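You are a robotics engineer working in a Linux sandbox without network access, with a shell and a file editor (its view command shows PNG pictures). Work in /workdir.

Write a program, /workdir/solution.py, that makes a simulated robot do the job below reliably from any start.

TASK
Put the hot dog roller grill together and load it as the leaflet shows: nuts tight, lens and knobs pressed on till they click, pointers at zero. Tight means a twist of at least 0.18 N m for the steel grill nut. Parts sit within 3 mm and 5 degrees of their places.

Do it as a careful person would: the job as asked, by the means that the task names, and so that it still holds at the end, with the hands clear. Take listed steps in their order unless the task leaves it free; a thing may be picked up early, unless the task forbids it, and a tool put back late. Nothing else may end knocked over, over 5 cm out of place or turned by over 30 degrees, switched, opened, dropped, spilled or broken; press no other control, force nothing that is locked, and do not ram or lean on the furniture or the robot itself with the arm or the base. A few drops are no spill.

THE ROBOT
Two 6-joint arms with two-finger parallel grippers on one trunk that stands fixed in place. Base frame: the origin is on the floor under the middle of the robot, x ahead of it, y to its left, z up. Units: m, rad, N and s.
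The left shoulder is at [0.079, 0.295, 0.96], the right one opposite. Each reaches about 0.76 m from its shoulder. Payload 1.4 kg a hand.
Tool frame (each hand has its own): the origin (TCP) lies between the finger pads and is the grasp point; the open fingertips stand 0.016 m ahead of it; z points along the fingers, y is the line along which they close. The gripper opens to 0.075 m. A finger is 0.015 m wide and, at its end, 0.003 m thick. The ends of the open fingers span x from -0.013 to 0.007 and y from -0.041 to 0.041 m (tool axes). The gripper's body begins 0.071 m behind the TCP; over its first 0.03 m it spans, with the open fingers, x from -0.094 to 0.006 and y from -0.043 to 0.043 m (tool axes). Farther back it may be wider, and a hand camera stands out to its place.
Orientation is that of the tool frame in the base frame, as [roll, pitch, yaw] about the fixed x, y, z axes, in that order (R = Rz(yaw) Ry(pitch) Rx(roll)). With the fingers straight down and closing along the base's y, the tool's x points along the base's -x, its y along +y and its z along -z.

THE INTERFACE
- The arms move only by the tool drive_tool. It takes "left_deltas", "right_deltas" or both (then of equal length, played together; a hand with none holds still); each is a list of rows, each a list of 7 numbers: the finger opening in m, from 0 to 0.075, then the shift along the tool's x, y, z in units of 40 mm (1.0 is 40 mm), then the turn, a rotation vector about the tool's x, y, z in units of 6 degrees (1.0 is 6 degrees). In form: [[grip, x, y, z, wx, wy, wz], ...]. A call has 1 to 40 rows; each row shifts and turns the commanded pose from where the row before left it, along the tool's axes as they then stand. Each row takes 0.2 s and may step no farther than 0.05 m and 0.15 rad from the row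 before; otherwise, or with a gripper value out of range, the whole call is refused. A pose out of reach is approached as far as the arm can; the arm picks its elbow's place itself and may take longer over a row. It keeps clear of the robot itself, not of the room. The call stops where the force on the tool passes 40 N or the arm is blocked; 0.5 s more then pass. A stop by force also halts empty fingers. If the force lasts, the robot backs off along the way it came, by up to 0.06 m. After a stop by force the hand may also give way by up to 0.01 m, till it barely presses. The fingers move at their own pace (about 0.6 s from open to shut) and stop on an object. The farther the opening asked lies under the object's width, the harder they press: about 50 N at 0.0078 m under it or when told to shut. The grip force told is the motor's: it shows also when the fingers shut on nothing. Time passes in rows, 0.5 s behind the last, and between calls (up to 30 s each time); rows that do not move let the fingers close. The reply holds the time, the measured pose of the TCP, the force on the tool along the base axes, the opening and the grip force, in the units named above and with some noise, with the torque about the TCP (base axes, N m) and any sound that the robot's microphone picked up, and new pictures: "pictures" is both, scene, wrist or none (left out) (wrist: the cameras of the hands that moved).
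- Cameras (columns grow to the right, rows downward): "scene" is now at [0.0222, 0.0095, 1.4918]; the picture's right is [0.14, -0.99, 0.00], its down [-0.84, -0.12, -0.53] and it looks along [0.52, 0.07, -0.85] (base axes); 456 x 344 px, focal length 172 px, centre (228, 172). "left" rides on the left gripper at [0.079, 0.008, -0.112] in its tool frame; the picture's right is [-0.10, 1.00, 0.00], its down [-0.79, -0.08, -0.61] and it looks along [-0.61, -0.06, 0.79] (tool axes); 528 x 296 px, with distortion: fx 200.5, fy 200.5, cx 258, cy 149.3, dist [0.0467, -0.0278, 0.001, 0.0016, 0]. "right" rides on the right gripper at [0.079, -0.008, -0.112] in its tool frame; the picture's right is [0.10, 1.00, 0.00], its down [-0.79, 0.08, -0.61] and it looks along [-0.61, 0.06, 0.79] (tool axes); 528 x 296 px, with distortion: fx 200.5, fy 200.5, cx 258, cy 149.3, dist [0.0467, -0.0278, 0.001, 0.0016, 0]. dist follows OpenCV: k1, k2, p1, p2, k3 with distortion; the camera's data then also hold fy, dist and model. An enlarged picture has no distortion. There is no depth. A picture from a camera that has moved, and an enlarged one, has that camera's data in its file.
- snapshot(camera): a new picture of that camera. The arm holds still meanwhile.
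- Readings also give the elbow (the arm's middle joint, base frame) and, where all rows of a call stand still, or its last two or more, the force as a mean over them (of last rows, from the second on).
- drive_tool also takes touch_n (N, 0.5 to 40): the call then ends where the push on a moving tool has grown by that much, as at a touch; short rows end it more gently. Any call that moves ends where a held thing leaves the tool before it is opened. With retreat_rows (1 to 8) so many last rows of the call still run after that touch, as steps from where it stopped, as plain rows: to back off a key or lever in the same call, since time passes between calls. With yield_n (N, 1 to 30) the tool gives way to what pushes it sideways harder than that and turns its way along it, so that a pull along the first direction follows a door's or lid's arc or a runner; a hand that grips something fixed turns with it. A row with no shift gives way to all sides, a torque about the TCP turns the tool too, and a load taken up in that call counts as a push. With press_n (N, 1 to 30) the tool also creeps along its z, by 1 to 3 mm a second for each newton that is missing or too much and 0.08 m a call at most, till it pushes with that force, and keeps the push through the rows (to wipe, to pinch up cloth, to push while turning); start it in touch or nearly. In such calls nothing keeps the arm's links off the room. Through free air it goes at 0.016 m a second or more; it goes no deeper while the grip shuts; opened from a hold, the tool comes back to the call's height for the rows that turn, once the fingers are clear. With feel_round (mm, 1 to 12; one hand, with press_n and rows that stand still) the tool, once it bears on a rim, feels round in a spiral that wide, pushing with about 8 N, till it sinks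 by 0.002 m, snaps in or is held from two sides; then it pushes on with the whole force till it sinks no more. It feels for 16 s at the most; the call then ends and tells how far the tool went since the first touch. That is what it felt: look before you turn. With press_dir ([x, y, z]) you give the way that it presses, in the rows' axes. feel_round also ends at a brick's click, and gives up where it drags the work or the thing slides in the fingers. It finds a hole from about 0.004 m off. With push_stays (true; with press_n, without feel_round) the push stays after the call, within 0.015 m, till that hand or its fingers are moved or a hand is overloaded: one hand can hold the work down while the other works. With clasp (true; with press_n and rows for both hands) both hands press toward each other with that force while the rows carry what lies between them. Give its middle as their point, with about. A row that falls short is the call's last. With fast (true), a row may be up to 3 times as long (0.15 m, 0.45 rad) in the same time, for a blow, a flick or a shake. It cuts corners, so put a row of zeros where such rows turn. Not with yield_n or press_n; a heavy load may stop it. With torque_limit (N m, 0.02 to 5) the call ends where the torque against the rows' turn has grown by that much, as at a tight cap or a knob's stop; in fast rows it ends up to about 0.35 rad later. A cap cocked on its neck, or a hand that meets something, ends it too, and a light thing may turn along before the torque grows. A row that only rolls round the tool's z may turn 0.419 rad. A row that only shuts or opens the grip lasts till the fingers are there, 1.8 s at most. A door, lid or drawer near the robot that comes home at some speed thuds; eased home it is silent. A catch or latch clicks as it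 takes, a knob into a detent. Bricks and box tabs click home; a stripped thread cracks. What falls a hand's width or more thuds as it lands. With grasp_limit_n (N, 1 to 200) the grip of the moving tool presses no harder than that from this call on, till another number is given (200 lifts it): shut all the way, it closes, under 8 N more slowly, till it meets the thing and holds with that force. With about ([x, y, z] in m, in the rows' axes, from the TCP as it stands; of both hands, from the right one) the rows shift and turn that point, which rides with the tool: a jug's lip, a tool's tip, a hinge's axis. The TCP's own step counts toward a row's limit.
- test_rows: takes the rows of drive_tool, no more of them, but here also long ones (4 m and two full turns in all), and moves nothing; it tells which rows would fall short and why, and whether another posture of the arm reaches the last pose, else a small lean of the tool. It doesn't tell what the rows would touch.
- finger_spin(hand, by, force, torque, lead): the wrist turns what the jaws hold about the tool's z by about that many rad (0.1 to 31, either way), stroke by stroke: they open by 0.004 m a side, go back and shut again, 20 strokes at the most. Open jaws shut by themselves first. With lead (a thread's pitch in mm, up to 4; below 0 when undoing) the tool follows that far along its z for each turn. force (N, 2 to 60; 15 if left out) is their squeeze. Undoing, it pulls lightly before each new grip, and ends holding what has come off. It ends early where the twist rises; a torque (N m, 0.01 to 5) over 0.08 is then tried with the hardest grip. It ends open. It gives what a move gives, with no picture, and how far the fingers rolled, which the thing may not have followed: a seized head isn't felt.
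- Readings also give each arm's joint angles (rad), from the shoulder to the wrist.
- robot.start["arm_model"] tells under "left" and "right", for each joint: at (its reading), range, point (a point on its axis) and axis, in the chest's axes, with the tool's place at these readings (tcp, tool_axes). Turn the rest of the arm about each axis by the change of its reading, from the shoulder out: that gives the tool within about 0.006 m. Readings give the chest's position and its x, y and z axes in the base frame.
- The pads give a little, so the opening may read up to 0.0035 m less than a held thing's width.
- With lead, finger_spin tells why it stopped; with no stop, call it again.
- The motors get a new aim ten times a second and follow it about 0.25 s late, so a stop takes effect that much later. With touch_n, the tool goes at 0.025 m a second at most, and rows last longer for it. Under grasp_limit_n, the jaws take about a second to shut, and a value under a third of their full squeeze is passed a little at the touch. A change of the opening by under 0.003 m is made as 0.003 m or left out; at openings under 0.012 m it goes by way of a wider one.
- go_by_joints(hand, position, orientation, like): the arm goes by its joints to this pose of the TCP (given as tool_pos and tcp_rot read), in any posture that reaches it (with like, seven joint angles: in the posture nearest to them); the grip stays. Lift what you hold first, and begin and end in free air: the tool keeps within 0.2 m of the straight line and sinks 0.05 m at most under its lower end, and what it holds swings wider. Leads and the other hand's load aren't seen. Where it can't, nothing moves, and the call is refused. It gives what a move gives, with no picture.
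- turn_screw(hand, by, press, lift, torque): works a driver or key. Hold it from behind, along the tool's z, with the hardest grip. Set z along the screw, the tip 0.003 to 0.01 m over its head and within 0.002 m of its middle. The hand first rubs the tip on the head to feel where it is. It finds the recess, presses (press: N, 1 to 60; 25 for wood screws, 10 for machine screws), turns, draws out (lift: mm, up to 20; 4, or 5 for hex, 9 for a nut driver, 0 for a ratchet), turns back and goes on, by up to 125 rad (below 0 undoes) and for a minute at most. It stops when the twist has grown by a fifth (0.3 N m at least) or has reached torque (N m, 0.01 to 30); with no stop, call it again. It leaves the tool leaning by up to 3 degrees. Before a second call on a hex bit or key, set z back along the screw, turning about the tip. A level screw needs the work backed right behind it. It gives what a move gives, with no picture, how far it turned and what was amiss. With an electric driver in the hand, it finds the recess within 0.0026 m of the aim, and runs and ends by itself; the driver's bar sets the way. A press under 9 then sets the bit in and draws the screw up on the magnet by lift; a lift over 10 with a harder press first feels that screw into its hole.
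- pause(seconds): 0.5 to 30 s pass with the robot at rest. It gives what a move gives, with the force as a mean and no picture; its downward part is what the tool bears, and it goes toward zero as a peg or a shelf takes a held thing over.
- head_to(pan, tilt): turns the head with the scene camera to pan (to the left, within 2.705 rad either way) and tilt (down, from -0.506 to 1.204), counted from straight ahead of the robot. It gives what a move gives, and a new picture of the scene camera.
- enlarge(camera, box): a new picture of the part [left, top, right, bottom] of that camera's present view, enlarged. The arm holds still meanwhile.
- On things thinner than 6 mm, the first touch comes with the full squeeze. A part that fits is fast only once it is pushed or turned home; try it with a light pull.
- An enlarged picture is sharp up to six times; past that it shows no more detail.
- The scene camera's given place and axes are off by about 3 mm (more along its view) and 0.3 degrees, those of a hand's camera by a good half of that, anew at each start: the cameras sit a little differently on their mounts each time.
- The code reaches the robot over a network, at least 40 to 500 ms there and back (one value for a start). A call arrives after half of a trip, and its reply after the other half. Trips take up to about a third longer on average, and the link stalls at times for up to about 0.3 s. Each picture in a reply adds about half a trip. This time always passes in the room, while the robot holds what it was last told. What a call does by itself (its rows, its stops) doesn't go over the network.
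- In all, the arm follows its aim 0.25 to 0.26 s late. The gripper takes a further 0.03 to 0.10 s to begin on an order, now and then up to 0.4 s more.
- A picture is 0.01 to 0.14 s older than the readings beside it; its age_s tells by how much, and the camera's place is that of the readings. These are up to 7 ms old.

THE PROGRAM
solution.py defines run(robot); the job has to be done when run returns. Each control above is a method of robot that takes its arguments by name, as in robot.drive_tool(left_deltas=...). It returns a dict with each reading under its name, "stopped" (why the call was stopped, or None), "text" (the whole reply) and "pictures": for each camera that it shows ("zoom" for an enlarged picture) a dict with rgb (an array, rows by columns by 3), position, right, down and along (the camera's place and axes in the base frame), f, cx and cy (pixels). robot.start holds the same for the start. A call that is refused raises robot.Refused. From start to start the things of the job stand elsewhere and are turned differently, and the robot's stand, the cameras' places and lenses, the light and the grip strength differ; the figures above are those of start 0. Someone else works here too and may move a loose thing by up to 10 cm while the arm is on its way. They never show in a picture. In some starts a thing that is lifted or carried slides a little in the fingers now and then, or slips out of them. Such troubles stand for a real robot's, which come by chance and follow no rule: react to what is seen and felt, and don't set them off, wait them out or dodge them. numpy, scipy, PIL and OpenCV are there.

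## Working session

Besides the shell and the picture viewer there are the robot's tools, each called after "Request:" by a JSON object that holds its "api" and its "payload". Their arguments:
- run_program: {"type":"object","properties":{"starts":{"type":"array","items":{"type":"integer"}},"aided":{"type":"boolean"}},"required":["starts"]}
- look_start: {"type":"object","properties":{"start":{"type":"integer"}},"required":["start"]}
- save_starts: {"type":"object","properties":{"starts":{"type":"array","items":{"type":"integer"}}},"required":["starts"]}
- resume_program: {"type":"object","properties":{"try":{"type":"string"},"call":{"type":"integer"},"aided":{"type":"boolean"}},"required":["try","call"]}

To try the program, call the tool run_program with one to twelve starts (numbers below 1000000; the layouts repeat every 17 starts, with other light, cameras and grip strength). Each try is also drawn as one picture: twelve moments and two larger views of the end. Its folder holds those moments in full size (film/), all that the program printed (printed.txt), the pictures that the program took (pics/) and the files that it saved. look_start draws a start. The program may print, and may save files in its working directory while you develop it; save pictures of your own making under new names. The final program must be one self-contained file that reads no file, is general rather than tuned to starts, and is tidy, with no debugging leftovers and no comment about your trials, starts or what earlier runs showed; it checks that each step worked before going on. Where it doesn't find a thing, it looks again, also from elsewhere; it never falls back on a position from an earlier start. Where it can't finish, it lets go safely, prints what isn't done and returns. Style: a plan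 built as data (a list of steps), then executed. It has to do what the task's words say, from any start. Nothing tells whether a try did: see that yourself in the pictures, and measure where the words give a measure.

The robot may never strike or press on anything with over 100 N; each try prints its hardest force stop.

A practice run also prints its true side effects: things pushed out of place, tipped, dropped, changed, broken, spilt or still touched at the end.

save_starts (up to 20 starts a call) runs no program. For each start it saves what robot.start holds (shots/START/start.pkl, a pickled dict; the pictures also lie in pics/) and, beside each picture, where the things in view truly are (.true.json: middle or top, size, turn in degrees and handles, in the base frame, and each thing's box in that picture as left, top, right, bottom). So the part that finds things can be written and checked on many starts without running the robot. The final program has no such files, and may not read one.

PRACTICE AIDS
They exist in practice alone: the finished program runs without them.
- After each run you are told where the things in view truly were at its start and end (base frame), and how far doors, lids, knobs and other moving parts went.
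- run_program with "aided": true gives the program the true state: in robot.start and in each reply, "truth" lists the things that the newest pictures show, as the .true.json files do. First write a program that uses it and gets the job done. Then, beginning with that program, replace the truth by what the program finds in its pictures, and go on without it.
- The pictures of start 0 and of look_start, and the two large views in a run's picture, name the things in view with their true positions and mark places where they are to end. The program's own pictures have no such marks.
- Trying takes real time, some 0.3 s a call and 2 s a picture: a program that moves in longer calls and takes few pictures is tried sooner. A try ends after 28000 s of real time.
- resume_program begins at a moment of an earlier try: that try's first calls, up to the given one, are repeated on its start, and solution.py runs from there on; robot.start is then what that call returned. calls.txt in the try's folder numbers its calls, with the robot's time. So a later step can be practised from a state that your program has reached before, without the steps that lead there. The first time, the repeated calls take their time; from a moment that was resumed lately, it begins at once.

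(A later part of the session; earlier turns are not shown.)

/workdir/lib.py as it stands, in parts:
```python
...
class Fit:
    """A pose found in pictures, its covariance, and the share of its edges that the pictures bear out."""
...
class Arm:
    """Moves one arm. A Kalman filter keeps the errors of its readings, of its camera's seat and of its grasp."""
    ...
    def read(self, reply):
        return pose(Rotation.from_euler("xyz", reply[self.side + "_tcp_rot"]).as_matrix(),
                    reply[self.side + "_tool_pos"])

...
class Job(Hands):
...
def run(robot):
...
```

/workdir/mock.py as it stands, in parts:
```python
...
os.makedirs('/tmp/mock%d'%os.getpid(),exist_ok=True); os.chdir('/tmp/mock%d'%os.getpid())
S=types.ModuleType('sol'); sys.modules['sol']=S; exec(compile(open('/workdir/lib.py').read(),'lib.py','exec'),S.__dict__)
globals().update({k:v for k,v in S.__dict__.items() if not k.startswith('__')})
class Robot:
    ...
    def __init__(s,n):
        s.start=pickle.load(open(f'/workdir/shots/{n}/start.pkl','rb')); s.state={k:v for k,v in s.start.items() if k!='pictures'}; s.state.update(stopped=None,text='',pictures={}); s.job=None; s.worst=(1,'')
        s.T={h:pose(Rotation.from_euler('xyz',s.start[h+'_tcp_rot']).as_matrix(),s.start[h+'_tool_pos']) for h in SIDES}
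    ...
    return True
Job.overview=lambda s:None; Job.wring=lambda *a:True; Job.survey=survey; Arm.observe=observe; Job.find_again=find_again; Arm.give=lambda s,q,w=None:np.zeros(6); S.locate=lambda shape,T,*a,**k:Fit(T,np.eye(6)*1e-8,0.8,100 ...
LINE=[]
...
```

```bash
cd /workdir && cat src/g_arm.py; cat src/f_kinds.py | head -110
```

```text
# ---------------------------------------------------------------- an arm, and what is known of its true pose

class Trouble(Exception):
    """A step went wrong in a way that another try may mend."""


class Arm:
    """Moves one arm. A Kalman filter keeps the errors of its readings, of its camera's seat and of its grasp."""

    JOINTS, PLAY, BASE, MOUNT, GRIP = (slice(i, i + 6) for i in range(0, 30, 6))
    PLAY_SPREAD = np.array([0.1, 0.12, 0.15, 0.2, 0.2, 0.2]) * DEG
    BACKLASH = 0.12 * DEG
    MOST_LEAD = np.repeat((0.015, 2 * DEG), 3)

    def __init__(self, robot, side):
        self.robot, self.side = robot, side
        self.x, self.P = np.zeros(30), np.zeros((30, 30))
        self.P[self.JOINTS, self.JOINTS] = np.diag(np.array([0.8, 1.2, 1.5, 2.5, 2.5, 2.5]) * DEG) ** 2
        self.P[self.PLAY, self.PLAY] = np.diag(self.PLAY_SPREAD) ** 2
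        self.P[self.BASE, self.BASE] = spread(5, 0.6)
        self.P[self.MOUNT, self.MOUNT] = spread(2.2, 0.25)
        self.reading = self.aim = self.read(robot.start)
        self.q, self.lash, self.lead = inverse(side, self.reading)[0], 0.0, np.zeros(6)
        self.sounds = ""
        self.note(robot.start)
        self.wide = View(robot.start["pictures"][side])
        self.mount = inv(self.reading) @ self.wide.camera
        self.opening, self.held, self.grip, self.calibrated = 0.075, None, np.eye(4), False

    # -- what it knows

    def read(self, reply):
        return pose(Rotation.from_euler("xyz", reply[self.side + "_tcp_rot"]).as_matrix(),
                    reply[self.side + "_tool_pos"])

    def note(self, reply):
        """Take in the readings of a reply."""
        self.reply, self.reading = reply, self.read(reply)
        self.width, self.squeeze = (reply[self.side + key] for key in ("_gripper_width", "_gripper_force"))
        self.sounds += str(reply.get("heard", ""))
        self.force, self.moment = (np.array(reply[self.side + key]) for key in ("_contact_force", "_moment"))
        q = inverse(self.side, self.reading)[0]
        self.lash = np.clip(self.lash - (q[0] - self.q[0]), -self.BACKLASH, self.BACKLASH)
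        kept = np.exp(-0.015 - norm(q - self.q) / (60 * DEG))
        scale = np.ones(30)
        scale[self.PLAY] = kept
        self.q, self.x, self.P = q, self.x * scale, self.P * np.outer(scale, scale)
        self.P[self.PLAY, self.PLAY] += np.diag(self.PLAY_SPREAD) ** 2 * (1 - kept ** 2)

    def base(self, x):
        return nudged(at(*shoulder(self.side)), x[..., self.BASE]) @ at(*-shoulder(self.side))

    def tool(self, x=None):
        x = self.x if x is None else x
        q = self.q + x[..., self.JOINTS] + x[..., self.PLAY] + self.lash * np.eye(6)[0]
        return self.base(x) @ forward(self.side, q)

    def camera(self, x=None):
        x = self.x if x is None else x
        return self.tool(x) @ nudged(self.mount, x[..., self.MOUNT])

    def in_hand(self, x=None):
        return nudged(self.grip, (self.x if x is None else x)[..., self.GRIP])

    def load(self, x=None):
        return self.tool(x) @ self.in_hand(x)

    def shape(self):
        return Shape().add(arm_shape(self.side, self.q + self.x[self.JOINTS], self.width), self.base(self.x))

    def set_grip(self, grip, covariance):
        self.grip, self.x[self.GRIP], self.P[self.GRIP], self.P[:, self.GRIP] = grip, 0, 0, 0
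        self.P[self.GRIP, self.GRIP] = covariance

    def solve(self, T):
        """The readings of the joints at which the tool truly lies at T, and the room left in the arm's range."""
        q, true_room = inverse(self.side, inv(self.base(self.x)) @ T)
        q = q - self.x[self.JOINTS] - self.x[self.PLAY]
        stretch = (UPPER_ARM + FOREARM) * (1 - np.cos((q[..., 2] - ELBOW_ZERO).clip(0) / 2))
        room = np.minimum(stretch, 0.1 * np.minimum(q - JOINT_MIN, JOINT_MAX - q).min(axis=-1))
        return q, np.minimum(room, true_room)

    # -- what it sees

    def view(self, points, most=4.0):
        self.wide.camera = self.camera()
        reply = self.robot.enlarge(camera=self.side, box=zoom_box(self.wide, points, most))
        return View(reply["pictures"]["zoom"], self.camera())

    def twist_about(self, point):
        """The torque on the tool about the upright through a point."""
        return (self.moment + np.cross(self.tool()[:3, 3] - point, self.force))[2]

    def observe(self, shape, place, views, slack, screens=(), least=0.4, riding=True, **search):
        """Fit a shape whose pose is place(state) to views, and learn from where it lies. Returns the fit or None."""
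        start, camera = self.x.copy(), self.camera()

        def seen(x):
            x = x + np.r_[np.zeros((1, 30)), 1e-6 * np.eye(30)]
            T = np.broadcast_to(camera @ inv(self.camera(x)) @ place(x) if riding else place(x), (31, 4, 4))
            H = offset(T[0], T[1:]).T / 1e-6
            return T[0], H, H @ self.P @ H.T + slack

        prior, H, S = seen(start)
        fit = locate(shape, prior, S, views, screens, **search)
        if fit.share < least or fit.count < 12:
            return None
        for _ in range(3):
            T, H, S = seen(self.x)
            gain = self.P @ H.T @ np.linalg.inv(S)
            self.x = start + gain @ (offset(T, fit.T) + H @ (self.x - start))
        self.P = self.P - gain @ (S - np.linalg.inv(np.linalg.inv(fit.covariance) + 1e-3 * np.linalg.inv(S))) @ gain.T
        if riding:
            fit.T = self.camera() @ inv(camera) @ fit.T
            for view in views:
                view.camera = self.camera()
        return fit

    # -- how it moves

    def drive(self, aims, **options):
        """Send the aim through the given poses. Raises Trouble where the robot stops or the load is gone."""
        poses = [self.aim]
        for aim in aims:
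            way = offset(poses[-1], aim)
            count = int(max(norm(way[:3]) / 0.045, norm(way[3:]) / 0.145)) + 1
            poses += list(nudged(poses[-1], np.outer(np.arange(1, count + 1) / count, way)))
        for i in range(0, len(poses) - 1, 40):
            part = np.array(poses[i:i + 41])
            steps = offset(np.eye(4), inv(part[:-1]) @ part[1:]) / np.repeat((0.04, 6 * DEG), 3)
            rows = np.c_[np.full(len(steps), self.opening), steps].tolist()
            self.note(self.robot.drive_tool(**{self.side + "_deltas": rows}, **options))
            self.aim = part[-1]
            if self.reply["stopped"]:
                self.aim, self.lead = self.reading, np.zeros(6)
                raise Trouble(self.reply["stopped"])
            if self.held and not self.grips(self.held.kind):
                raise Trouble(f"the {self.held.kind.name} is loose in the fingers")

    def heard_snap(self):
        return "snap" in self.sounds or "click" in self.sounds

    def grips(self, kind):
        return max(0.8, kind.width - 5) < self.width / MM < kind.width + 4 and self.squeeze > 1

    def swing(self, path, pace=0.025):
        """Go through the given joint angles, starting and ending gently."""
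        path = np.array([inverse(self.side, self.aim)[0], *[q + self.give(q) for q in path]])
        fine = np.concatenate([np.linspace(a, b, 30) for a, b in zip(path, path[1:])])
        poses = forward(self.side, fine)
        steps = offset(poses[:-1], poses[1:])
        run = np.r_[0, np.cumsum(np.maximum(norm(steps[:, :3]) / pace, norm(steps[:, 3:]) / (4 * pace)) + 1e-9)]
        speeds = np.arange(int(run[-1]) + 5) + 1.0
        speeds = np.minimum(3, np.minimum(speeds, speeds[::-1]))
        marks = np.cumsum(speeds) / speeds.sum() * run[-1]
        self.lead = np.zeros(6)
        self.drive(forward(self.side, np.array([np.interp(marks, run, joint) for joint in fine.T]).T))

    def aim_for(self, T, push=(0, 0, 0)):
        """The aim that brings the tool to T, bears its load and presses with push, as the joints are soft."""
        q = self.solve(T)[0]
        ahead = q[0] - self.q[0] - self.lash
        q[0] += self.BACKLASH * np.sign(ahead) if abs(ahead) > 0.03 * DEG else -self.lash
        give = self.give(q, np.r_[push, 0, 0, 0])
        q = inverse(self.side, nudged(forward(self.side, q), self.lead))[0] + give
        return forward(self.side, np.clip(q, JOINT_MIN, JOINT_MAX))

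    def give(self, q, wrench=np.zeros(6)):
        """How far the joints give way to the load and to a force and torque that the tool exerts."""
        if self.held:
            lift = self.held.kind.weight * EZ
            wrench = wrench + np.r_[lift, np.cross(forward(self.side, q)[:3, :3] @ self.in_hand()[:3, 3], lift)]
        return jacobian(self.side, q).T @ wrench / JOINT_STIFFNESS

    def move(self, T, pace=0.012, push=(0, 0, 0)):
        """Take the tool straight to T. Returns the nudge by which it misses T."""
        way = offset(self.aim, self.aim_for(T, push))
        count = int(max(norm(way[:3]) / pace, norm(way[3:]) / (5 * pace))) + 1
        self.drive(nudged(self.aim, np.outer(np.arange(1, count + 1) / count, way)))
        return offset(self.tool(), T)

    def follow(self, opening, poses, push=(0, 0, 0), **options):
        """Set the fingers, then take the tool through the poses. Returns the nudge by which it misses the last."""
        self.opening = opening
        self.drive([self.aim, *[self.aim_for(T, push) for T in poses]], **options)
        return offset(self.tool(), poses[-1])

    def above(self, T, height):
        """The pose of the tool that high over T, drawn in toward the shoulder where the arm is too short for it."""
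        T = shifted(T, height * unit(EZ - T[2, 1] * T[:3, 1]))
        inward = unit((shoulder(self.side) - T[:3, 3]) * (1, 1, 0))
        return shifted(T, np.clip(0.004 - self.solve(T)[1], 0, 0.3 * height) * inward)

    def settle(self, T, sideways=1.0, upward=1.5, turned=0.6, tries=6):
        """Take the tool to T and correct it until it rests there within so many mm and degrees."""
        for _ in range(tries):
            miss = self.move(T)
            if norm(miss[:2]) < sideways * MM and abs(miss[2]) < upward * MM and norm(miss[3:]) < turned * DEG:
                return True
            self.correct(miss)
        return False

    def correct(self, miss, gain=0.7):
        """Let the aim lead by more, where the tool falls short of its goal."""
        self.lead = (self.lead + gain * miss.clip(-0.012, 0.012)).clip(-self.MOST_LEAD, self.MOST_LEAD)

    def relax(self):
        """Stop pushing: aim at where the tool is."""
        self.lead = np.zeros(6)
        way = offset(self.aim, forward(self.side, self.q + self.give(self.q)))
        self.drive(nudged(self.aim, np.outer((0.3, 0.6, 0.85, 1), way)))

    def jaws(self, opening, **options):
        self.opening = float(np.clip(opening, 0, 0.075))
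        self.drive(self.aim[None], **options)


# ---------------------------------------------------------------- the kinds of parts, and finding them

TABLE_Z = 0.74
GRILL, LEAFLET = grill_shape(), leaflet_shape()

# Ranges of brightness, green to red and blue to red, each as a multiple of the table's.
BLACK = (0.05, 0.62), (1.02, 1.5), (1.22, 2.6)
STEEL = (0.55, 2.0), (0.9, 1.5), (1.15, 2.3)
MEAT = (0.85, 2.0), (0.45, 0.82), (0.15, 0.8)
AMBER = (0.95, 2.0), (0.68, 1.1), (0.0, 0.7)


def pinches(xs, y, z, depth, tilts, yaws=(0,)):
    """Grasps at points along a part's x, with the fingers depth below z (mm, degrees)."""
    x, yaw, tilt = grid(xs, yaws, tilts)
    return pinch((x, y, z), yaw, tilt, depth)


def rolls(angles):
    return (turn(EZ, [[0], [np.pi]]) @ turn(EX, np.asarray(angles) * DEG)).reshape(-1, 4, 4)


def twists(yaws, leans):
    yaw, lean = grid(yaws, leans)
    return turn(EZ, yaw * DEG) @ turn(EX, lean * DEG)


def catches(length, width, outward, top=()):
    """Points (x, y, z) where a fingertip can catch a rectangle, and the way (x, y) that it then moves them, if fixed."""
    sides = [(x * length, j * width, 6, 0, j) for x in np.arange(-0.8, 0.9, 0.2) for j in SIGNS]
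    ends = [(j * length, y * width, 6, j, 0) for y in ((-0.6, 0, 0.6) if width > 30 else [0]) for j in SIGNS]
    tops = [(x * length, 0, z, 0, 0) for x in (-0.72, 0.72) for z in top]
    return np.array(sides + ends + tops) * (MM, MM, MM, outward, outward)


@dataclass(eq=False)
class Kind:
    """A kind of part. Sizes are in mm, angles in degrees, forces in N."""
    name: str
    count: int
    shape: Shape
    colour: tuple
    face: tuple  # half the length and width of the face that shows from above, and its height
    period: float  # the turn about the upright after which it looks the same; 0 if it is round
    holds: np.ndarray  # poses of the tool on it
    twins: np.ndarray  # turns that leave it the same
    width: float  # between the fingers
    play: float  # room between each finger and the part as they come
    entry: float  # how high over its place it first meets the grill
    weight: float
    proud: float = 0  # how high over its place it rests until it is fastened
    squeeze: float = 200
    unguided: bool = False  # nothing on the grill sets its place along its length
    stand: Shape = None  # what it is laid out on
    rest: float = 0  # height of its origin over the table, as it is laid out
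    twists: np.ndarray = field(default_factory=lambda: np.eye(4)[None])  # turns that closing fingers may give it
    catches: np.ndarray = ()

    def lying(self):
        """The height (m) of its origin as it rests on the bare table."""
        return -np.concatenate(self.shape.corners)[:, 2].min()


TILTS = np.r_[-30:10:10, 10:46:5]
ALL_ROUND = turn(EZ, np.arange(0, 360, 10) * DEG)
PAN = Kind("drip pan", 1, pan_shape(), BLACK, face=(86, 65, 16), period=180,
           holds=np.r_[pinches(np.arange(-75, 76, 15), -64.25, 16, 9.5, TILTS, (0, 180)),
                       turn(EZ, 90 * DEG) @ pinches(np.arange(-54, 55, 18), -85.25, 16, 9.5, TILTS, (0, 180))],
           twins=rolls([0]), width=2, play=10, entry=40, weight=1.4, unguided=True,
           twists=twists((0, -12, 12), (0, 8, 16)), catches=catches(84, 63, 1))
ROLLER = Kind("roller", 5, roller_shape(), STEEL, face=(88, 11, 0), period=180,
              holds=pinches((-32, -24), 0, 0, 7, TILTS), twins=rolls(np.arange(-48, 49, 6)), width=22, play=7,
              entry=17, weight=1.3, stand=rack_shape(), rest=20)
COVER = Kind("axle cover", 2, cover_shape(), BLACK, face=(76, 20, 8), period=180,
             holds=pinches(np.arange(-68, 65, 8), 0, 12, 8.5, TILTS), twins=rolls([0]), width=40, play=16, entry=26,
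             weight=0.8, twists=twists(np.arange(-30, 31, 6), [0]), catches=catches(76, 20, -1, [COVER_HEIGHT]))
NUT = Kind("nut", 2, nut_shape(), STEEL, face=(14, 14, 15), period=0, holds=pinches([0], 0, 12, 6, TILTS),
           twins=ALL_ROUND, width=29.5, play=7, entry=14, weight=0.4, proud=6)
LENS = Kind("lens", 1, lens_shape(), AMBER, face=(10, 10, 9), period=0, holds=pinches([0], 0, 6, 2.5, TILTS),
            twins=ALL_ROUND, width=21, play=7, entry=9, weight=0.05, proud=1)
KNOB = Kind("knob", 2, knob_shape(), BLACK, face=(15, 15, 12), period=0,
            holds=pinches([0], 0, 12, 7, TILTS, np.arange(0, 360, 10)), twins=np.eye(4)[None], width=29.5, play=7,
            entry=12, weight=0.15, proud=1.5)
GUARD = Kind("splash guard", 1, guard_shape(), STEEL, face=(90, 4, 71), period=180,
             holds=pinches(np.arange(-70, 71, 10), 0, 76, 13, TILTS), twins=rolls([0]), width=6, play=12, entry=30,
             weight=1.0, stand=holder_shape(), rest=4)
WIENER = Kind("wiener", 4, wiener_shape(), MEAT, face=(73, 10, 0), period=180,
              holds=pinches((-40, -20, -10), 0, 0, 5, TILTS), twins=rolls(np.arange(-42, 43, 6)), width=20, play=6,
              entry=2, weight=0.45, squeeze=4, unguided=True, stand=tray_shape(), rest=16)
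KINDS = PAN, WIENER, COVER, ROLLER, NUT, KNOB, LENS, GUARD


def nearest_twin(kind, T, near):
    """Among the poses at which a thing looks as it does at T, the nearest to another pose."""
    return T @ kind.twins[norm(offset(T @ kind.twins, near)[:, 3:]).argmin()]


def colour_mask(view, colour):
    rgb = cv2.blur(view.rgb, (3, 3)).astype(np.float32) + 1
    traits = np.dstack([rgb[..., 0], rgb[..., 1] / rgb[..., 0], rgb[..., 2] / rgb[..., 0]])
    wood = (rgb[..., 0] > 90) & (np.abs(traits[..., 1:] - (0.76, 0.48)) < 0.11).all(axis=2)
    low, high = np.array(colour).T * np.median(traits[wood], axis=0)
    return cv2.GaussianBlur(((traits > low) & (traits < high)).all(axis=2).astype(np.float32), (0, 0), 2)


def propose(kind, view, spots, screens):
    """For each spot that it may rest on, the pose at which the kind's colour and edges fit best, and how well."""
    mask = colour_mask(view, kind.colour)
    length, width, height = kind.face
    tops = spots[::2] + (kind.rest + height) * MM * EZ
```

```bash
cd /workdir && cat src/h_head.py | head -48 && cat > mock2.py <<'EOF'
"""dry run of solution.py with its tracing wrappers"""
import re,sys
src=open('/workdir/mock.py').read()
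src=src.replace("open('/workdir/lib.py')","open('/workdir/solution.py')").split("Job.overview=lambda")[0]
src=src.replace("s.job=None; s.worst","s.job=None; s.worst")
exec(src)
START,SEED=int(sys.argv[1]),0; RNG=np.random.default_rng(0)
def head_to(s,**k): return dict(s.start)
Robot.head_to=head_to
Job.survey=survey; Job.find_again=find_again; Arm.give=lambda s,q,w=None:np.zeros(6); Job.wring=lambda *a:True
S._locate=lambda shape,T,*a,**k:Fit(T,np.eye(6)*1e-8,0.8,100)
robot=Robot(START); _b=S.begin
def begin(r): robot.job=_b(r); return robot.job
S.begin=begin
_mp=S.make_plan; S.make_plan=lambda:[s for s in _mp() if any(w in s.name for w in sys.argv[2].split(','))]
S.run(robot); os.system('grep -c . trace.txt; grep "!!" trace.txt | head; ls | wc -l')
EOF
timeout 500 python3 mock2.py 0 "roller 1,left nut,lens,wiener 1" 2>&1 | tail -20 | cut -c1-200
```

```text
# ---------------------------------------------------------------- the head camera

class Head:
    """The scene camera. Its pictures define the frame of the work, levelled by the grill."""

    def __init__(self, robot):
        self.robot, self.fix = robot, np.eye(4)
        self.wide = View(robot.start["pictures"]["scene"])

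    def take(self, picture):
        return View(picture, camera_pose(picture) @ self.fix)

    def face(self, point):
        d = point - self.wide.camera[:3, 3]
        reply = self.robot.head_to(pan=float(np.arctan2(d[1], d[0])),
                                   tilt=float(min(np.arctan2(-d[2], norm(d[:2])), 1.2)))
        self.wide = self.take(reply["pictures"]["scene"])

    def view(self, points):
        if self.wide.holds(self.wide.project(points), 0).mean() < 0.7:
            self.face(points.mean(axis=0))
        return self.take(self.robot.enlarge(camera="scene", box=zoom_box(self.wide, points, 6))["pictures"]["zoom"])

    def tiles(self, leaflet):
        """Enlarged pictures of the table before and beside the leaflet."""
        square = np.c_[tuple(grid((-0.16, 0, 0.16), (-0.17, 0, 0.17), [0]))]
        return [self.view(apply(leaflet, square + (x, y, 0))) for y in (-0.45, -0.15, 0.15, 0.45) for x in (-0.24, 0.04)]

    def find_leaflet(self, grill):
        """The pose of the leaflet, which stands behind the grill."""
        behind = grill @ at(x=0.12)
        view = self.view(padded(apply(behind, LEAFLET.corners[0]), 0.03))
        return locate(LEAFLET, behind, spread((15, 10, 0.2), (0.1, 0.1, 4), behind), [view], [(GRILL, grill, 0)]).T

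    def find_grill(self):
        """The pose of the grill. Where it doesn't show, the head turns to other parts of the table."""
        for point in ((0.55, 0, TABLE_Z), (0.45, -0.35, TABLE_Z), (0.45, 0.35, TABLE_Z)):
            self.face(point)
            grill = self.spot_grill(self.wide)
            if grill is not None:
                return grill
        raise Trouble("the grill is not to be seen")

    def spot_grill(self, wide):
        """The pose of the grill at the first red patch that its edges fit, or None."""
        red, green, blue = np.moveaxis(wide.rgb.astype(float) + 1, -1, 0)
        mask = cv2.morphologyEx((red > 2.3 * green).astype(np.uint8), cv2.MORPH_CLOSE, np.ones((5, 5)))
        _, _, stats, centres = cv2.connectedComponentsWithStats(mask)
236
#2 !! [1, 4, 2, 5, 2, 2, 1, 1]
#126 !! END t 178 cpu 10
70
#2 [1, 4, 2, 5, 2, 2, 1, 1]
#126 END t 178 cpu 10
```

Request:
{"api": "run_program", "payload": {"starts": [17,19,23,24]}}

```text
start 17: the program ran to its end; ended at 1680 s after 841 calls; force stops 0; side effects: none; picture: runs/019_start17/film.png
truly, at the start (base frame, m): roller grill middle [0.57, 0.015, 0.795], turned -90.0 degrees; black drip pan middle [0.71, -0.352, 0.748], turned -79.0 degrees; grill roller middle [0.462, 0.427, 0.76], turned 2.0 degrees; grill roller middle [0.463, 0.377, 0.76], turned 2.0 degrees; grill roller middle [0.465, 0.327, 0.76], turned 2.0 degrees; grill roller middle [0.467, 0.277, 0.76], turned 2.0 degrees; grill roller middle [0.468, 0.226, 0.76], turned 2.0 degrees; axle cover middle [0.644, 0.315, 0.746], turned -6.0 degrees; axle cover middle [0.768, 0.318, 0.746], turned 57.0 degrees; splash guard middle [0.475, -0.403, 0.782], turned -7.0 degrees; smoked wiener middle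 [0.468, -0.173, 0.756], turned 0.0 degrees; smoked wiener middle [0.468, -0.223, 0.756], turned 0.0 degrees; smoked wiener middle [0.468, -0.277, 0.756], turned 0.0 degrees; smoked wiener middle [0.468, -0.323, 0.756], turned 0.0 degrees; steel grill nut middle [0.425, 0.138, 0.749], turned -26.0 degrees; grill knob middle [0.367, 0.066, 0.751], turned -109.0 degrees
truly, at the end (base frame, m): roller grill middle [0.569, 0.015, 0.795], turned -90.0 degrees; black drip pan middle [0.597, 0.012, 0.793], turned 91.0 degrees; grill roller middle [0.655, 0.015, 0.816], turned -90.0 degrees; grill roller middle [0.536, 0.015, 0.816], turned -90.0 degrees; grill roller middle [0.625, 0.015, 0.816], turned -90.0 degrees; grill roller middle [0.596, 0.015, 0.816], turned -90.0 degrees; grill roller middle [0.566, 0.015, 0.816], turned -90.0 degrees; axle cover middle [0.595, 0.128, 0.831], turned -90.0 degrees; axle cover middle [0.595, -0.098, 0.831], turned 90.0 degrees; splash guard middle [0.51, 0.014, 0.825], turned 90.0 degrees; smoked wiener middle [0.64, 0.015, 0.83], turned 90.0 degrees; smoked wiener middle [0.469, -0.216, 0.756], turned 0.0 degrees; smoked wiener middle [0.468, -0.267, 0.756], turned -1.0 degrees; smoked wiener middle [0.468, -0.316, 0.756], turned -1.0 degrees; steel grill nut middle [0.596, -0.097, 0.846], turned -103.0 degrees; grill knob middle [0.482, 0.07, 0.796], turned -80.0 degrees
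#14 [1, 4, 2, 5, 2, 2, 1, 1]
#591 left knob: the knob doesn't go into its place
#639 left knob: the knob hasn't clicked
#658 left knob: the knob hasn't clicked
#679 left knob: the knob hasn't clicked
#683 GAVE UP left knob it went wrong too often
#776 wiener 2: the fingers missed the wiener
#787 wiener 2: the fingers missed the wiener
#798 wiener 2: the fingers missed the wiener
#809 wiener 2: the fingers missed the wiener
#821 wiener 2: the fingers missed the wiener
#832 wiener 2: the fingers missed the wiener
#838 GAVE UP wiener 2 it went wrong too often
#841 END t 1679 cpu 99

start 19: the program ran to its end; ended at 1888 s after 989 calls; force stops 0; side effects: none; picture: runs/019_start19/film.png
truly, at the start (base frame, m): roller grill middle [0.463, 0.343, 0.795], turned -45.0 degrees; black drip pan middle [0.789, 0.213, 0.748], turned 81.0 degrees; grill roller middle [0.21, 0.511, 0.76], turned 45.0 degrees; grill roller middle [0.246, 0.476, 0.76], turned 45.0 degrees; grill roller middle [0.282, 0.44, 0.76], turned 45.0 degrees; axle cover middle [0.354, 0.762, 0.746], turned 179.0 degrees; axle cover middle [0.429, 0.644, 0.746], turned 125.0 degrees; splash guard middle [0.671, -0.024, 0.782], turned 42.0 degrees; smoked wiener middle [0.513, 0.123, 0.756], turned 43.0 degrees; smoked wiener middle [0.547, 0.086, 0.756], turned 43.0 degrees; smoked wiener middle [0.583, 0.047, 0.756], turned 43.0 degrees; smoked wiener middle [0.615, 0.012, 0.756], turned 43.0 degrees; steel grill nut middle [0.258, 0.313, 0.749], turned 66.0 degrees; grill knob middle [0.287, 0.26, 0.751], turned 93.0 degrees; steel grill nut middle [0.391, 0.144, 0.749], turned -49.0 degrees; grill knob middle [0.349, 0.18, 0.751], turned 41.0 degrees
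truly, at the end (base frame, m): roller grill middle [0.463, 0.343, 0.795], turned -45.0 degrees; black drip pan middle [0.84, 0.214, 0.748], turned 97.0 degrees; grill roller middle [0.439, 0.319, 0.816], turned -45.0 degrees; grill roller middle [0.46, 0.341, 0.816], turned -45.0 degrees; grill roller middle [0.483, 0.361, 0.816], turned -45.0 degrees; grill roller middle [0.502, 0.384, 0.816], turned -45.0 degrees; grill roller middle [0.523, 0.404, 0.816], turned -45.0 degrees; axle cover middle [0.402, 0.441, 0.831], turned 135.0 degrees; axle cover middle [0.56, 0.282, 0.831], turned 136.0 degrees; splash guard middle [0.504, 0.171, 0.778], turned -148.0 degrees; smoked wiener middle [0.513, 0.123, 0.756], turned 43.0 degrees; smoked wiener middle [0.547, 0.086, 0.756], turned 43.0 degrees; smoked wiener middle [0.583, 0.047, 0.756], turned 43.0 degrees; smoked wiener middle [0.615, 0.012, 0.756], turned 43.0 degrees; steel grill nut middle [0.561, 0.282, 0.846], turned -39.0 degrees; grill knob middle [0.44, 0.242, 0.796], turned -45.0 degrees
#16 [1, 4, 2, 4, 2, 2, 1, 1]
#47 drip pan: stopped in row 1 (left hand): the arm was blocked; the commanded pose is now the measured one
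#95 drip pan: no hand gets hold of the drip pan
#96 drip pan: no hand gets hold of the drip pan
#97 drip pan: no hand gets hold of the drip pan
#98 drip pan: no hand gets hold of the drip pan
#99 drip pan: no hand gets hold of the drip pan
#100 GAVE UP drip pan it went wrong too often
#576 right nut: the nut sits 2.8 mm and 1.2 degrees off
#676 right knob: the knob isn't where it was
#793 splash guard: the splash guard sits 2.8 mm and 0.5 degrees off
#837 splash guard: the splash guard doesn't go into its place
#877 splash guard: the splash guard doesn't go into its place
#910 splash guard: the splash guard doesn't go into its place
#939 splash guard: the splash guard doesn't go into its place
#972 splash guard: the splash guard doesn't go into its place
#974 GAVE UP splash guard it went wrong too often
#989 END t 1887 cpu 206

start 23: the program ran to its end; ended at 2393 s after 1254 calls; force stops 0; side effects: none; picture: runs/019_start23/film.png
truly, at the start (base frame, m): roller grill middle [0.57, 0.015, 0.795], turned -90.0 degrees; black drip pan middle [0.722, -0.308, 0.748], turned 22.0 degrees; grill roller middle [0.511, 0.449, 0.76], turned -7.0 degrees; grill roller middle [0.505, 0.399, 0.76], turned -7.0 degrees; grill roller middle [0.499, 0.349, 0.76], turned -7.0 degrees; grill roller middle [0.492, 0.3, 0.76], turned -7.0 degrees; grill roller middle [0.486, 0.249, 0.76], turned -7.0 degrees; axle cover middle [0.788, 0.316, 0.746], turned -7.0 degrees; axle cover middle [0.68, 0.339, 0.746], turned 178.0 degrees; splash guard middle [0.502, -0.391, 0.782], turned 3.0 degrees; smoked wiener middle [0.468, -0.173, 0.756], turned 0.0 degrees; smoked wiener middle [0.468, -0.223, 0.756], turned 0.0 degrees; smoked wiener middle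 [0.468, -0.277, 0.756], turned 0.0 degrees; smoked wiener middle [0.468, -0.323, 0.756], turned 0.0 degrees; steel grill nut middle [0.445, 0.182, 0.749], turned -116.0 degrees; grill knob middle [0.36, 0.032, 0.751], turned 140.0 degrees
truly, at the end (base frame, m): roller grill middle [0.569, 0.015, 0.795], turned -90.0 degrees; black drip pan middle [0.595, 0.012, 0.793], turned 90.0 degrees; grill roller middle [0.535, 0.014, 0.816], turned -90.0 degrees; grill roller middle [0.566, 0.015, 0.816], turned -90.0 degrees; grill roller middle [0.596, 0.016, 0.816], turned -90.0 degrees; grill roller middle [0.655, 0.016, 0.816], turned -90.0 degrees; grill roller middle [0.625, 0.016, 0.816], turned -90.0 degrees; axle cover middle [0.597, -0.097, 0.831], turned -90.0 degrees; axle cover middle [0.597, 0.126, 0.831], turned 90.0 degrees; splash guard middle [0.502, -0.391, 0.782], turned 3.0 degrees; smoked wiener middle [0.468, -0.173, 0.756], turned 0.0 degrees; smoked wiener middle [0.468, -0.223, 0.756], turned 0.0 degrees; smoked wiener middle [0.468, -0.277, 0.756], turned 0.0 degrees; smoked wiener middle [0.468, -0.323, 0.756], turned 0.0 degrees; steel grill nut middle [0.596, -0.097, 0.846], turned -180.0 degrees; grill knob middle [0.36, 0.032, 0.751], turned 140.0 degrees
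#14 [1, 4, 2, 5, 2, 2, 1, 1]
#626 left knob: the knob doesn't go into its place
#672 left knob: the knob doesn't go into its place
#741 left knob: the knob doesn't go into its place
#786 left knob: the knob doesn't go into its place
#845 left knob: the knob doesn't go into its place
#886 left knob: the knob doesn't go into its place
#904 GAVE UP left knob it went wrong too often
#951 right knob: the knob doesn't go into its place
#1000 right knob: the knob doesn't go into its place
#1073 right knob: the knob doesn't go into its place
#1119 right knob: the knob doesn't go into its place
#1188 right knob: the knob doesn't go into its place
#1233 right knob: the knob doesn't go into its place
#1250 GAVE UP right knob it went wrong too often
#1254 END t 2392 cpu 168

start 24: the program ran to its end; ended at 1653 s after 857 calls; force stops 0; side effects: none; picture: runs/019_start24/film.png
truly, at the start (base frame, m): roller grill middle [0.57, 0.015, 0.795], turned -90.0 degrees; black drip pan middle [0.678, -0.288, 0.748], turned -165.0 degrees; grill roller middle [0.477, 0.395, 0.76], turned -1.0 degrees; grill roller middle [0.476, 0.345, 0.76], turned -1.0 degrees; grill roller middle [0.476, 0.295, 0.76], turned -1.0 degrees; grill roller middle [0.475, 0.245, 0.76], turned -1.0 degrees; grill roller middle [0.474, 0.194, 0.76], turned -1.0 degrees; axle cover middle [0.635, 0.252, 0.746], turned 9.0 degrees; axle cover middle [0.744, 0.392, 0.746], turned -164.0 degrees; splash guard middle [0.454, -0.39, 0.782], turned 4.0 degrees; smoked wiener middle [0.445, -0.169, 0.756], turned 0.0 degrees; smoked wiener middle [0.445, -0.219, 0.756], turned 0.0 degrees; smoked wiener middle [0.445, -0.272, 0.756], turned 0.0 degrees; smoked wiener middle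 [0.445, -0.319, 0.756], turned 0.0 degrees; steel grill nut middle [0.409, 0.142, 0.749], turned -99.0 degrees; grill knob middle [0.402, 0.078, 0.751], turned 98.0 degrees
truly, at the end (base frame, m): roller grill middle [0.569, 0.015, 0.795], turned -90.0 degrees; black drip pan middle [0.597, 0.012, 0.793], turned -89.0 degrees; grill roller middle [0.656, 0.015, 0.816], turned -90.0 degrees; grill roller middle [0.536, 0.015, 0.816], turned -90.0 degrees; grill roller middle [0.625, 0.014, 0.816], turned -90.0 degrees; grill roller middle [0.596, 0.014, 0.816], turned -90.0 degrees; grill roller middle [0.566, 0.015, 0.816], turned -90.0 degrees; axle cover middle [0.595, 0.127, 0.831], turned 90.0 degrees; axle cover middle [0.597, -0.098, 0.831], turned -90.0 degrees; splash guard middle [0.51, 0.015, 0.825], turned 90.0 degrees; smoked wiener middle [0.641, 0.013, 0.83], turned 90.0 degrees; smoked wiener middle [0.611, 0.011, 0.83], turned 90.0 degrees; smoked wiener middle [0.47, -0.243, 0.756], turned 5.0 degrees; smoked wiener middle [0.581, 0.013, 0.83], turned 90.0 degrees; steel grill nut middle [0.596, -0.097, 0.846], turned -174.0 degrees; grill knob middle [0.482, 0.07, 0.796], turned -100.0 degrees
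#14 [1, 4, 2, 5, 2, 2, 1, 1]
#312 right axle cover: the axle cover doesn't go into its place
#770 wiener 3: the fingers missed the wiener
#784 wiener 3: stopped in row 10 (right hand): the held thing left the tool; the commanded pose is now the measured one
#794 wiener 3: the fingers missed the wiener
#805 wiener 3: the fingers missed the wiener
#817 wiener 3: the fingers missed the wiener
#844 wiener 4: no hand gets hold of the wiener
#848 wiener 4: no hand gets hold of the wiener
#849 wiener 4: no hand gets hold of the wiener
#850 wiener 4: no hand gets hold of the wiener
#851 wiener 4: no hand gets hold of the wiener
#852 wiener 4: no hand gets hold of the wiener
#853 GAVE UP wiener 4 it went wrong too often
#857 END t 1652 cpu 106
```

View /workdir/runs/019_start17/film.png

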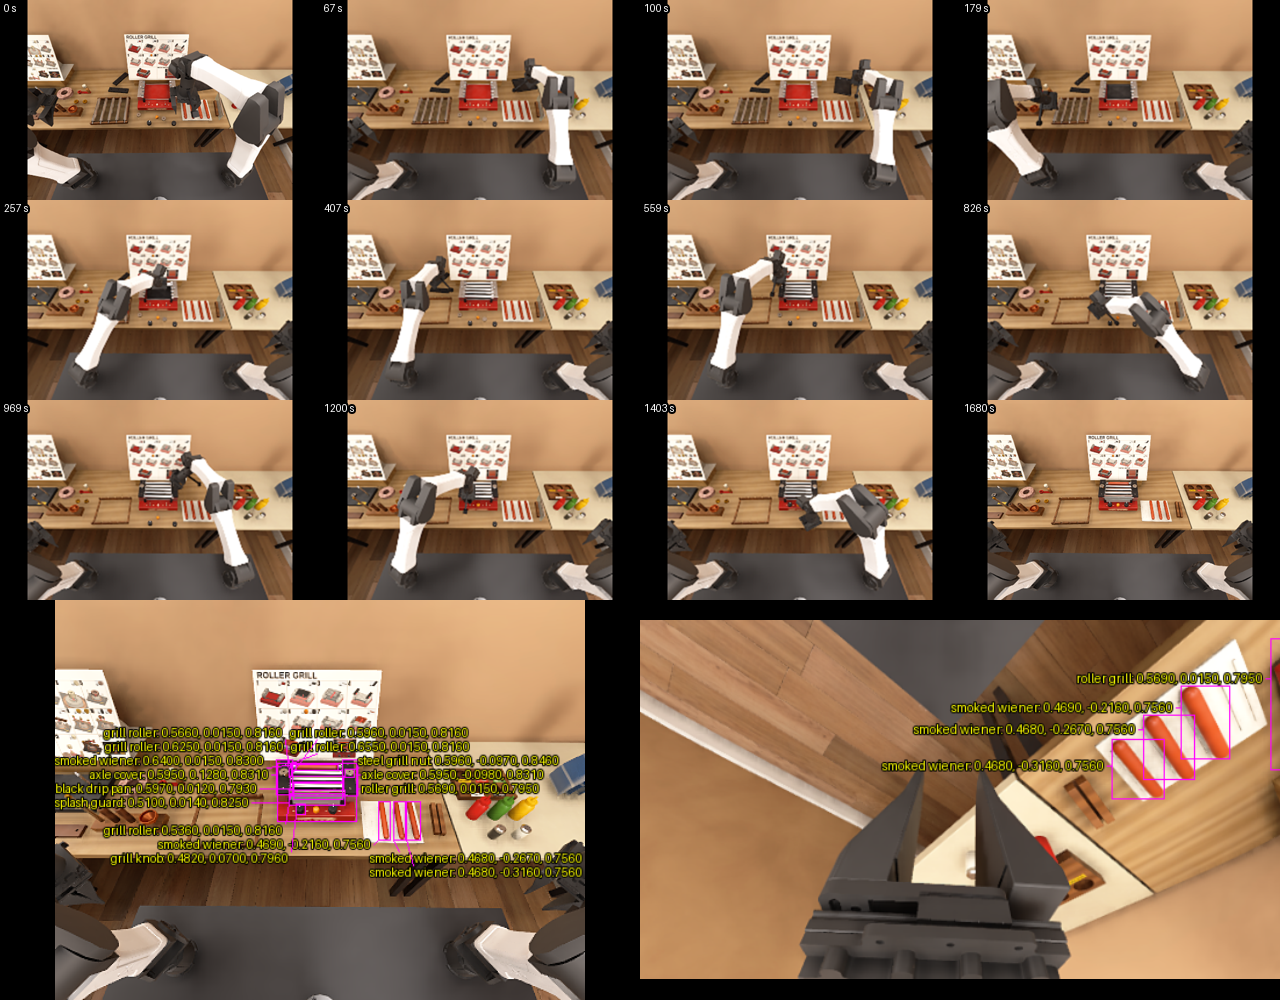

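```bash
cd /workdir; for s in 17 19 23 24; do echo == $s; grep "== STEP" runs/019_start$s/trace.txt | awk '{printf "%s:%s%s=%s ", $1,$4,$5,$(NF-2)}'; echo; grep "<< check" runs/019_start$s/trace.txt | cut -c1-150; done
```

```text
== 17
#14:drippan=9 #73:roller1=146 #113:roller2=221 #142:roller3=268 #168:roller4=312 #194:roller5=356 #221:leftaxle=399 #262:rightaxle=463 #305:leftnut=534 #393:rightnut=808 #497:lenst=1117 #540:leftknob=1184 #683:rightknob=1388 #718:splashguard=1453 #744:wiener1=1497 #771:wiener2=1538 
#73 << check drip pan share 0.67 n 286 off [-0.6 1.6 0.5 -0.7 0.3 -0.0] sd [0.11 0.17 0.13 0.12 0.11 0.10]
#113 << check roller share 0.85 n 146 off [0.1 0.2 0.4 0.3 -0.0 0.2] sd [0.19 0.30 0.31 0.17 1.50 0.12]
#142 << check roller share 0.83 n 142 off [-0.7 -0.1 0.5 0.3 -0.0 0.3] sd [0.33 0.29 0.47 0.28 1.50 0.20]
#168 << check roller share 0.79 n 141 off [0.1 0.0 0.4 0.2 -0.0 0.5] sd [0.40 0.33 0.47 0.26 1.50 0.23]
#194 << check roller share 0.86 n 149 off [-0.2 -0.1 0.2 0.2 -0.0 -0.1] sd [0.17 0.32 0.40 0.23 1.50 0.12]
#221 << check roller share 0.76 n 208 off [-0.5 -0.0 -0.6 -0.1 0.0 0.0] sd [0.12 0.17 0.28 0.18 1.50 0.10]
#262 << check axle cover share 0.76 n 137 off [0.0 0.3 -0.5 0.2 0.0 -0.1] sd [0.28 0.13 0.16 0.80 0.11 0.09]
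#305 << check axle cover share 0.76 n 129 off [0.0 -0.4 -0.4 -0.0 0.1 -0.2] sd [0.43 0.14 0.21 0.33 0.13 0.12]
#327 << check nut share 0.58 n 144 off [-0.0 -0.0 -1.2 0.1 -0.2 0.0] sd [0.31 0.16 0.26 0.48 0.34 3.00]
#393 << check nut share 0.60 n 110 off [-0.1 0.1 0.3 0.1 -0.1 -0.0] sd [0.34 0.17 0.21 0.43 0.32 3.00]
#418 << check nut share 0.56 n 138 off [0.1 -0.1 0.3 0.1 -0.3 -0.0] sd [0.33 0.15 0.22 0.42 0.32 3.00]
#497 << check nut share 0.52 n 125 off [0.3 -0.1 1.4 -0.1 0.1 -0.0] sd [0.22 0.32 0.22 0.37 0.41 3.00]
#525 << check lens share 0.82 n 79 off [0.2 -0.2 0.8 -0.0 0.1 0.0] sd [0.22 0.20 0.31 0.84 0.87 3.00]
#540 << check lens share 0.73 n 88 off [-0.0 -0.2 0.7 0.1 -0.3 0.0] sd [0.20 0.19 0.39 0.83 0.87 3.00]
#624 << check knob share 0.57 n 156 off [-0.4 0.0 -0.6 0.1 -1.2 0.2] sd [0.34 0.13 0.31 0.40 0.34 2.95]
#706 << check knob share 0.56 n 217 off [-0.5 0.2 0.9 -0.7 -0.7 -0.1] sd [0.16 0.18 0.35 0.35 0.35 2.86]
#718 << check knob share 0.64 n 232 off [-0.7 -0.2 1.2 0.6 -0.6 -0.8] sd [0.20 0.15 0.28 0.32 0.33 2.73]
#744 << check splash guard share 0.60 n 374 off [-0.3 0.3 2.6 1.1 -0.0 0.7] sd [0.16 0.29 0.16 0.16 0.13 0.07]
#771 << check wiener share 0.85 n 117 off [-0.3 1.2 0.3 -0.1 0.0 0.2] sd [0.13 0.39 0.32 0.25 1.50 0.12]
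== 19
#16:drippan=26 #100:roller1=260 #134:roller2=354 #167:roller3=404 #217:roller4=476 #250:roller5=525 #315:leftaxle=662 #350:rightaxle=717 #385:leftnut=771 #482:rightnut=1035 #598:lenst=1325 #637:leftknob=1387 #674:rightknob=1440 #723:splashguard=1517 
#134 << check roller share 0.46 n 119 off [-0.2 0.3 -0.2 -0.0 -0.0 0.4] sd [0.27 0.27 1.04 1.23 1.22 0.25]
#167 << check roller share 0.50 n 146 off [-0.7 0.2 -0.6 0.0 0.0 0.2] sd [0.24 0.25 0.48 1.11 1.10 0.21]
#217 << check roller share 0.56 n 134 off [-1.0 0.2 0.1 0.2 0.2 0.3] sd [0.23 0.24 0.49 1.10 1.09 0.22]
#250 << check roller share 0.61 n 144 off [-1.0 0.4 -0.0 0.3 0.3 0.3] sd [0.20 0.22 0.47 1.11 1.09 0.20]
#315 << check roller share 0.53 n 129 off [1.2 1.4 -1.9 -0.1 -0.1 -0.5] sd [0.25 0.27 0.56 1.12 1.13 0.18]
#350 << check axle cover share 0.80 n 164 off [-0.3 0.8 -0.6 0.2 -0.2 0.0] sd [0.19 0.17 0.22 0.35 0.37 0.10]
#385 << check axle cover share 0.77 n 128 off [0.1 0.1 -0.5 0.2 -0.2 0.5] sd [0.37 0.31 0.15 0.22 0.23 0.10]
#415 << check nut share 0.58 n 117 off [-0.3 0.2 -1.5 0.1 -0.4 0.0] sd [0.29 0.22 0.36 0.53 0.43 3.00]
#482 << check nut share 0.57 n 144 off [-0.1 0.0 0.4 0.2 -0.1 0.0] sd [0.19 0.28 0.35 0.42 0.48 3.00]
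#505 << check nut share 0.68 n 118 off [-0.0 0.0 -0.0 0.1 0.1 -0.0] sd [0.33 0.14 0.27 0.46 0.36 3.00]
#576 << check nut share 0.58 n 133 off [0.8 -1.1 2.5 0.7 0.9 0.0] sd [0.30 0.23 0.31 0.46 0.40 3.00]
#598 << check nut share 0.23 n 153 off [0.1 0.1 1.9 -0.3 0.1 0.0] sd [0.28 0.30 0.37 0.65 0.68 3.00]
#622 << check lens share 0.85 n 70 off [0.5 -0.2 -0.0 0.2 0.1 0.0] sd [0.14 0.21 0.54 0.89 0.78 3.00]
#637 << check lens share 0.78 n 74 off [0.2 -0.2 0.9 0.3 -0.1 -0.0] sd [0.28 0.12 0.49 0.77 0.97 3.00]
#660 << check knob share 0.74 n 199 off [-0.3 -0.0 1.2 -0.4 -0.8 1.1] sd [0.17 0.16 0.28 0.31 0.30 0.87]
#674 << check knob share 0.70 n 197 off [-0.6 -0.3 1.3 0.0 -0.8 0.8] sd [0.26 0.14 0.35 0.41 0.33 0.97]
#709 << check knob share 0.66 n 175 off [0.0 0.5 1.3 -0.9 0.5 0.3] sd [0.14 0.26 0.39 0.41 0.39 0.78]
#723 << check knob share 0.68 n 202 off [-0.4 0.1 0.7 -0.1 -0.9 0.5] sd [0.25 0.12 0.34 0.35 0.32 1.03]
#793 << check splash guard share 0.80 n 270 off [0.4 0.8 2.7 0.4 -0.3 0.2] sd [0.42 0.36 0.23 0.20 0.19 0.06]
== 23
#14:drippan=8 #51:roller1=104 #90:roller2=180 #119:roller3=229 #146:roller4=275 #171:roller5=320 #196:leftaxle=364 #233:rightaxle=448 #360:leftnut=762 #455:rightnut=1054 #544:lenst=1358 #581:leftknob=1420 #904:rightknob=1882 
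#51 << check drip pan share 0.65 n 266 off [-1.6 1.7 -0.5 0.0 -0.3 0.3] sd [0.11 0.21 0.14 0.13 0.12 0.12]
#90 << check roller share 0.71 n 146 off [-0.2 0.8 -0.1 -0.1 -0.0 -0.0] sd [0.31 0.38 0.40 0.21 1.50 0.18]
#119 << check roller share 0.84 n 133 off [-0.9 1.4 1.0 0.2 0.0 0.4] sd [0.30 0.35 0.42 0.24 1.50 0.19]
#146 << check roller share 0.80 n 134 off [-0.5 1.1 0.6 0.0 -0.0 0.3] sd [0.34 0.34 0.51 0.28 1.50 0.21]
#171 << check roller share 0.71 n 171 off [-0.5 0.2 0.3 0.1 0.0 0.1] sd [0.15 0.30 0.36 0.21 1.50 0.11]
#196 << check roller share 0.78 n 167 off [0.1 -0.7 -0.3 0.2 0.0 0.4] sd [0.14 0.29 0.33 0.25 1.50 0.12]
#233 << check axle cover share 0.75 n 138 off [0.3 -0.4 -1.0 0.2 0.5 0.1] sd [0.43 0.15 0.30 0.48 0.16 0.12]
#360 << check axle cover share 0.79 n 124 off [0.6 0.2 -0.6 0.1 0.1 0.1] sd [0.54 0.13 0.19 0.33 0.10 0.11]
#386 << check nut share 0.58 n 143 off [0.1 0.1 -0.7 0.0 0.1 0.0] sd [0.31 0.16 0.20 0.44 0.31 3.00]
#455 << check nut share 0.54 n 105 off [0.0 0.0 0.0 -0.0 0.1 -0.0] sd [0.35 0.18 0.18 0.44 0.34 3.00]
#479 << check nut share 0.61 n 130 off [-0.0 -0.1 -0.4 0.0 0.0 0.0] sd [0.33 0.14 0.17 0.39 0.29 3.00]
#544 << check nut share 0.48 n 105 off [0.3 -0.1 0.5 -0.3 0.1 0.0] sd [0.22 0.33 0.20 0.37 0.45 3.00]
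#568 << check lens share 0.91 n 72 off [0.3 0.0 0.8 -0.1 0.1 -0.0] sd [0.23 0.16 0.31 0.78 0.89 3.00]
#581 << check lens share 0.82 n 85 off [-0.0 -0.4 0.9 0.1 -0.2 0.0] sd [0.20 0.18 0.35 0.83 0.86 3.00]
== 24
#14:drippan=8 #76:roller1=130 #114:roller2=200 #137:roller3=239 #162:roller4=282 #188:roller5=324 #211:leftaxle=362 #241:rightaxle=408 #333:leftnut=557 #424:rightnut=825 #528:lenst=1122 #570:leftknob=1186 #612:rightknob=1252 #683:splashguard=1360 #710:wiener1=1402 #737:wiener2=1445 #764:wiener3=1486 #844:wiener4=1629 
#76 << check drip pan share 0.73 n 305 off [-0.3 1.4 0.4 -0.6 0.3 0.1] sd [0.10 0.17 0.12 0.11 0.11 0.10]
#114 << check roller share 0.84 n 150 off [-0.8 0.6 0.7 0.2 -0.0 0.4] sd [0.24 0.36 0.34 0.20 1.50 0.15]
#137 << check roller share 0.83 n 138 off [-1.0 0.3 0.9 0.3 -0.0 0.3] sd [0.31 0.37 0.44 0.24 1.50 0.18]
#162 << check roller share 0.76 n 148 off [-0.3 -0.3 0.6 0.2 -0.0 0.3] sd [0.33 0.32 0.48 0.27 1.50 0.20]
#188 << check roller share 0.63 n 180 off [-0.5 -0.1 0.3 -0.1 0.0 0.2] sd [0.14 0.34 0.31 0.20 1.50 0.12]
#211 << check roller share 0.72 n 176 off [-0.0 -0.4 -1.2 0.1 -0.0 0.1] sd [0.15 0.20 0.36 0.26 1.50 0.14]
#241 << check axle cover share 0.73 n 170 off [0.2 -0.3 -0.8 -0.2 0.2 -0.4] sd [0.18 0.10 0.13 0.55 0.10 0.08]
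#333 << check axle cover share 0.72 n 131 off [0.2 -0.4 -0.1 -0.2 0.1 -0.3] sd [0.52 0.15 0.24 0.40 0.12 0.13]
#357 << check nut share 0.59 n 137 off [-0.0 0.1 -0.4 0.2 -0.2 0.0] sd [0.33 0.15 0.23 0.44 0.34 3.00]
#424 << check nut share 0.56 n 112 off [0.0 -0.2 -0.4 -0.1 0.2 0.0] sd [0.35 0.17 0.22 0.44 0.37 3.00]
#450 << check nut share 0.68 n 130 off [-0.1 0.1 -0.1 0.1 -0.2 0.0] sd [0.31 0.14 0.20 0.38 0.29 3.00]
#528 << check nut share 0.65 n 111 off [0.1 0.1 0.0 0.1 -0.1 -0.0] sd [0.22 0.30 0.19 0.34 0.38 3.00]
#557 << check lens share 0.80 n 72 off [0.3 -0.1 1.0 0.1 0.2 0.0] sd [0.25 0.20 0.34 0.83 0.90 3.00]
#570 << check lens share 0.75 n 86 off [0.1 -0.2 0.9 0.0 -0.1 -0.0] sd [0.21 0.19 0.36 0.83 0.88 3.00]
#599 << check knob share 0.60 n 215 off [-0.1 -0.3 1.0 1.1 -0.1 -0.1] sd [0.14 0.18 0.32 0.34 0.35 2.92]
#612 << check knob share 0.66 n 225 off [-0.8 0.1 1.4 -0.4 -0.8 -0.0] sd [0.20 0.14 0.28 0.33 0.31 2.91]
#669 << check knob share 0.66 n 214 off [-0.3 0.1 1.0 -0.7 -0.7 0.8] sd [0.16 0.18 0.33 0.34 0.34 0.76]
#683 << check knob share 0.66 n 229 off [-0.6 -0.2 1.2 0.4 -0.9 0.5] sd [0.20 0.14 0.29 0.29 0.33 0.84]
#710 << check splash guard share 0.69 n 341 off [-0.4 0.9 2.5 -0.1 0.5 0.2] sd [0.13 0.38 0.18 0.17 0.12 0.06]
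#737 << check wiener share 0.84 n 123 off [-0.2 -1.3 -0.8 -0.1 0.0 0.0] sd [0.10 0.35 0.25 0.19 1.50 0.09]
#764 << check wiener share 0.83 n 114 off [-0.4 -1.0 -0.7 -0.5 0.0 -0.0] sd [0.10 0.54 0.30 0.24 1.50 0.10]
#844 << check wiener share 0.76 n 127 off [-0.1 -0.9 0.1 -0.8 0.0 -0.2] sd [0.12 0.41 0.46 0.33 1.50 0.12]
```

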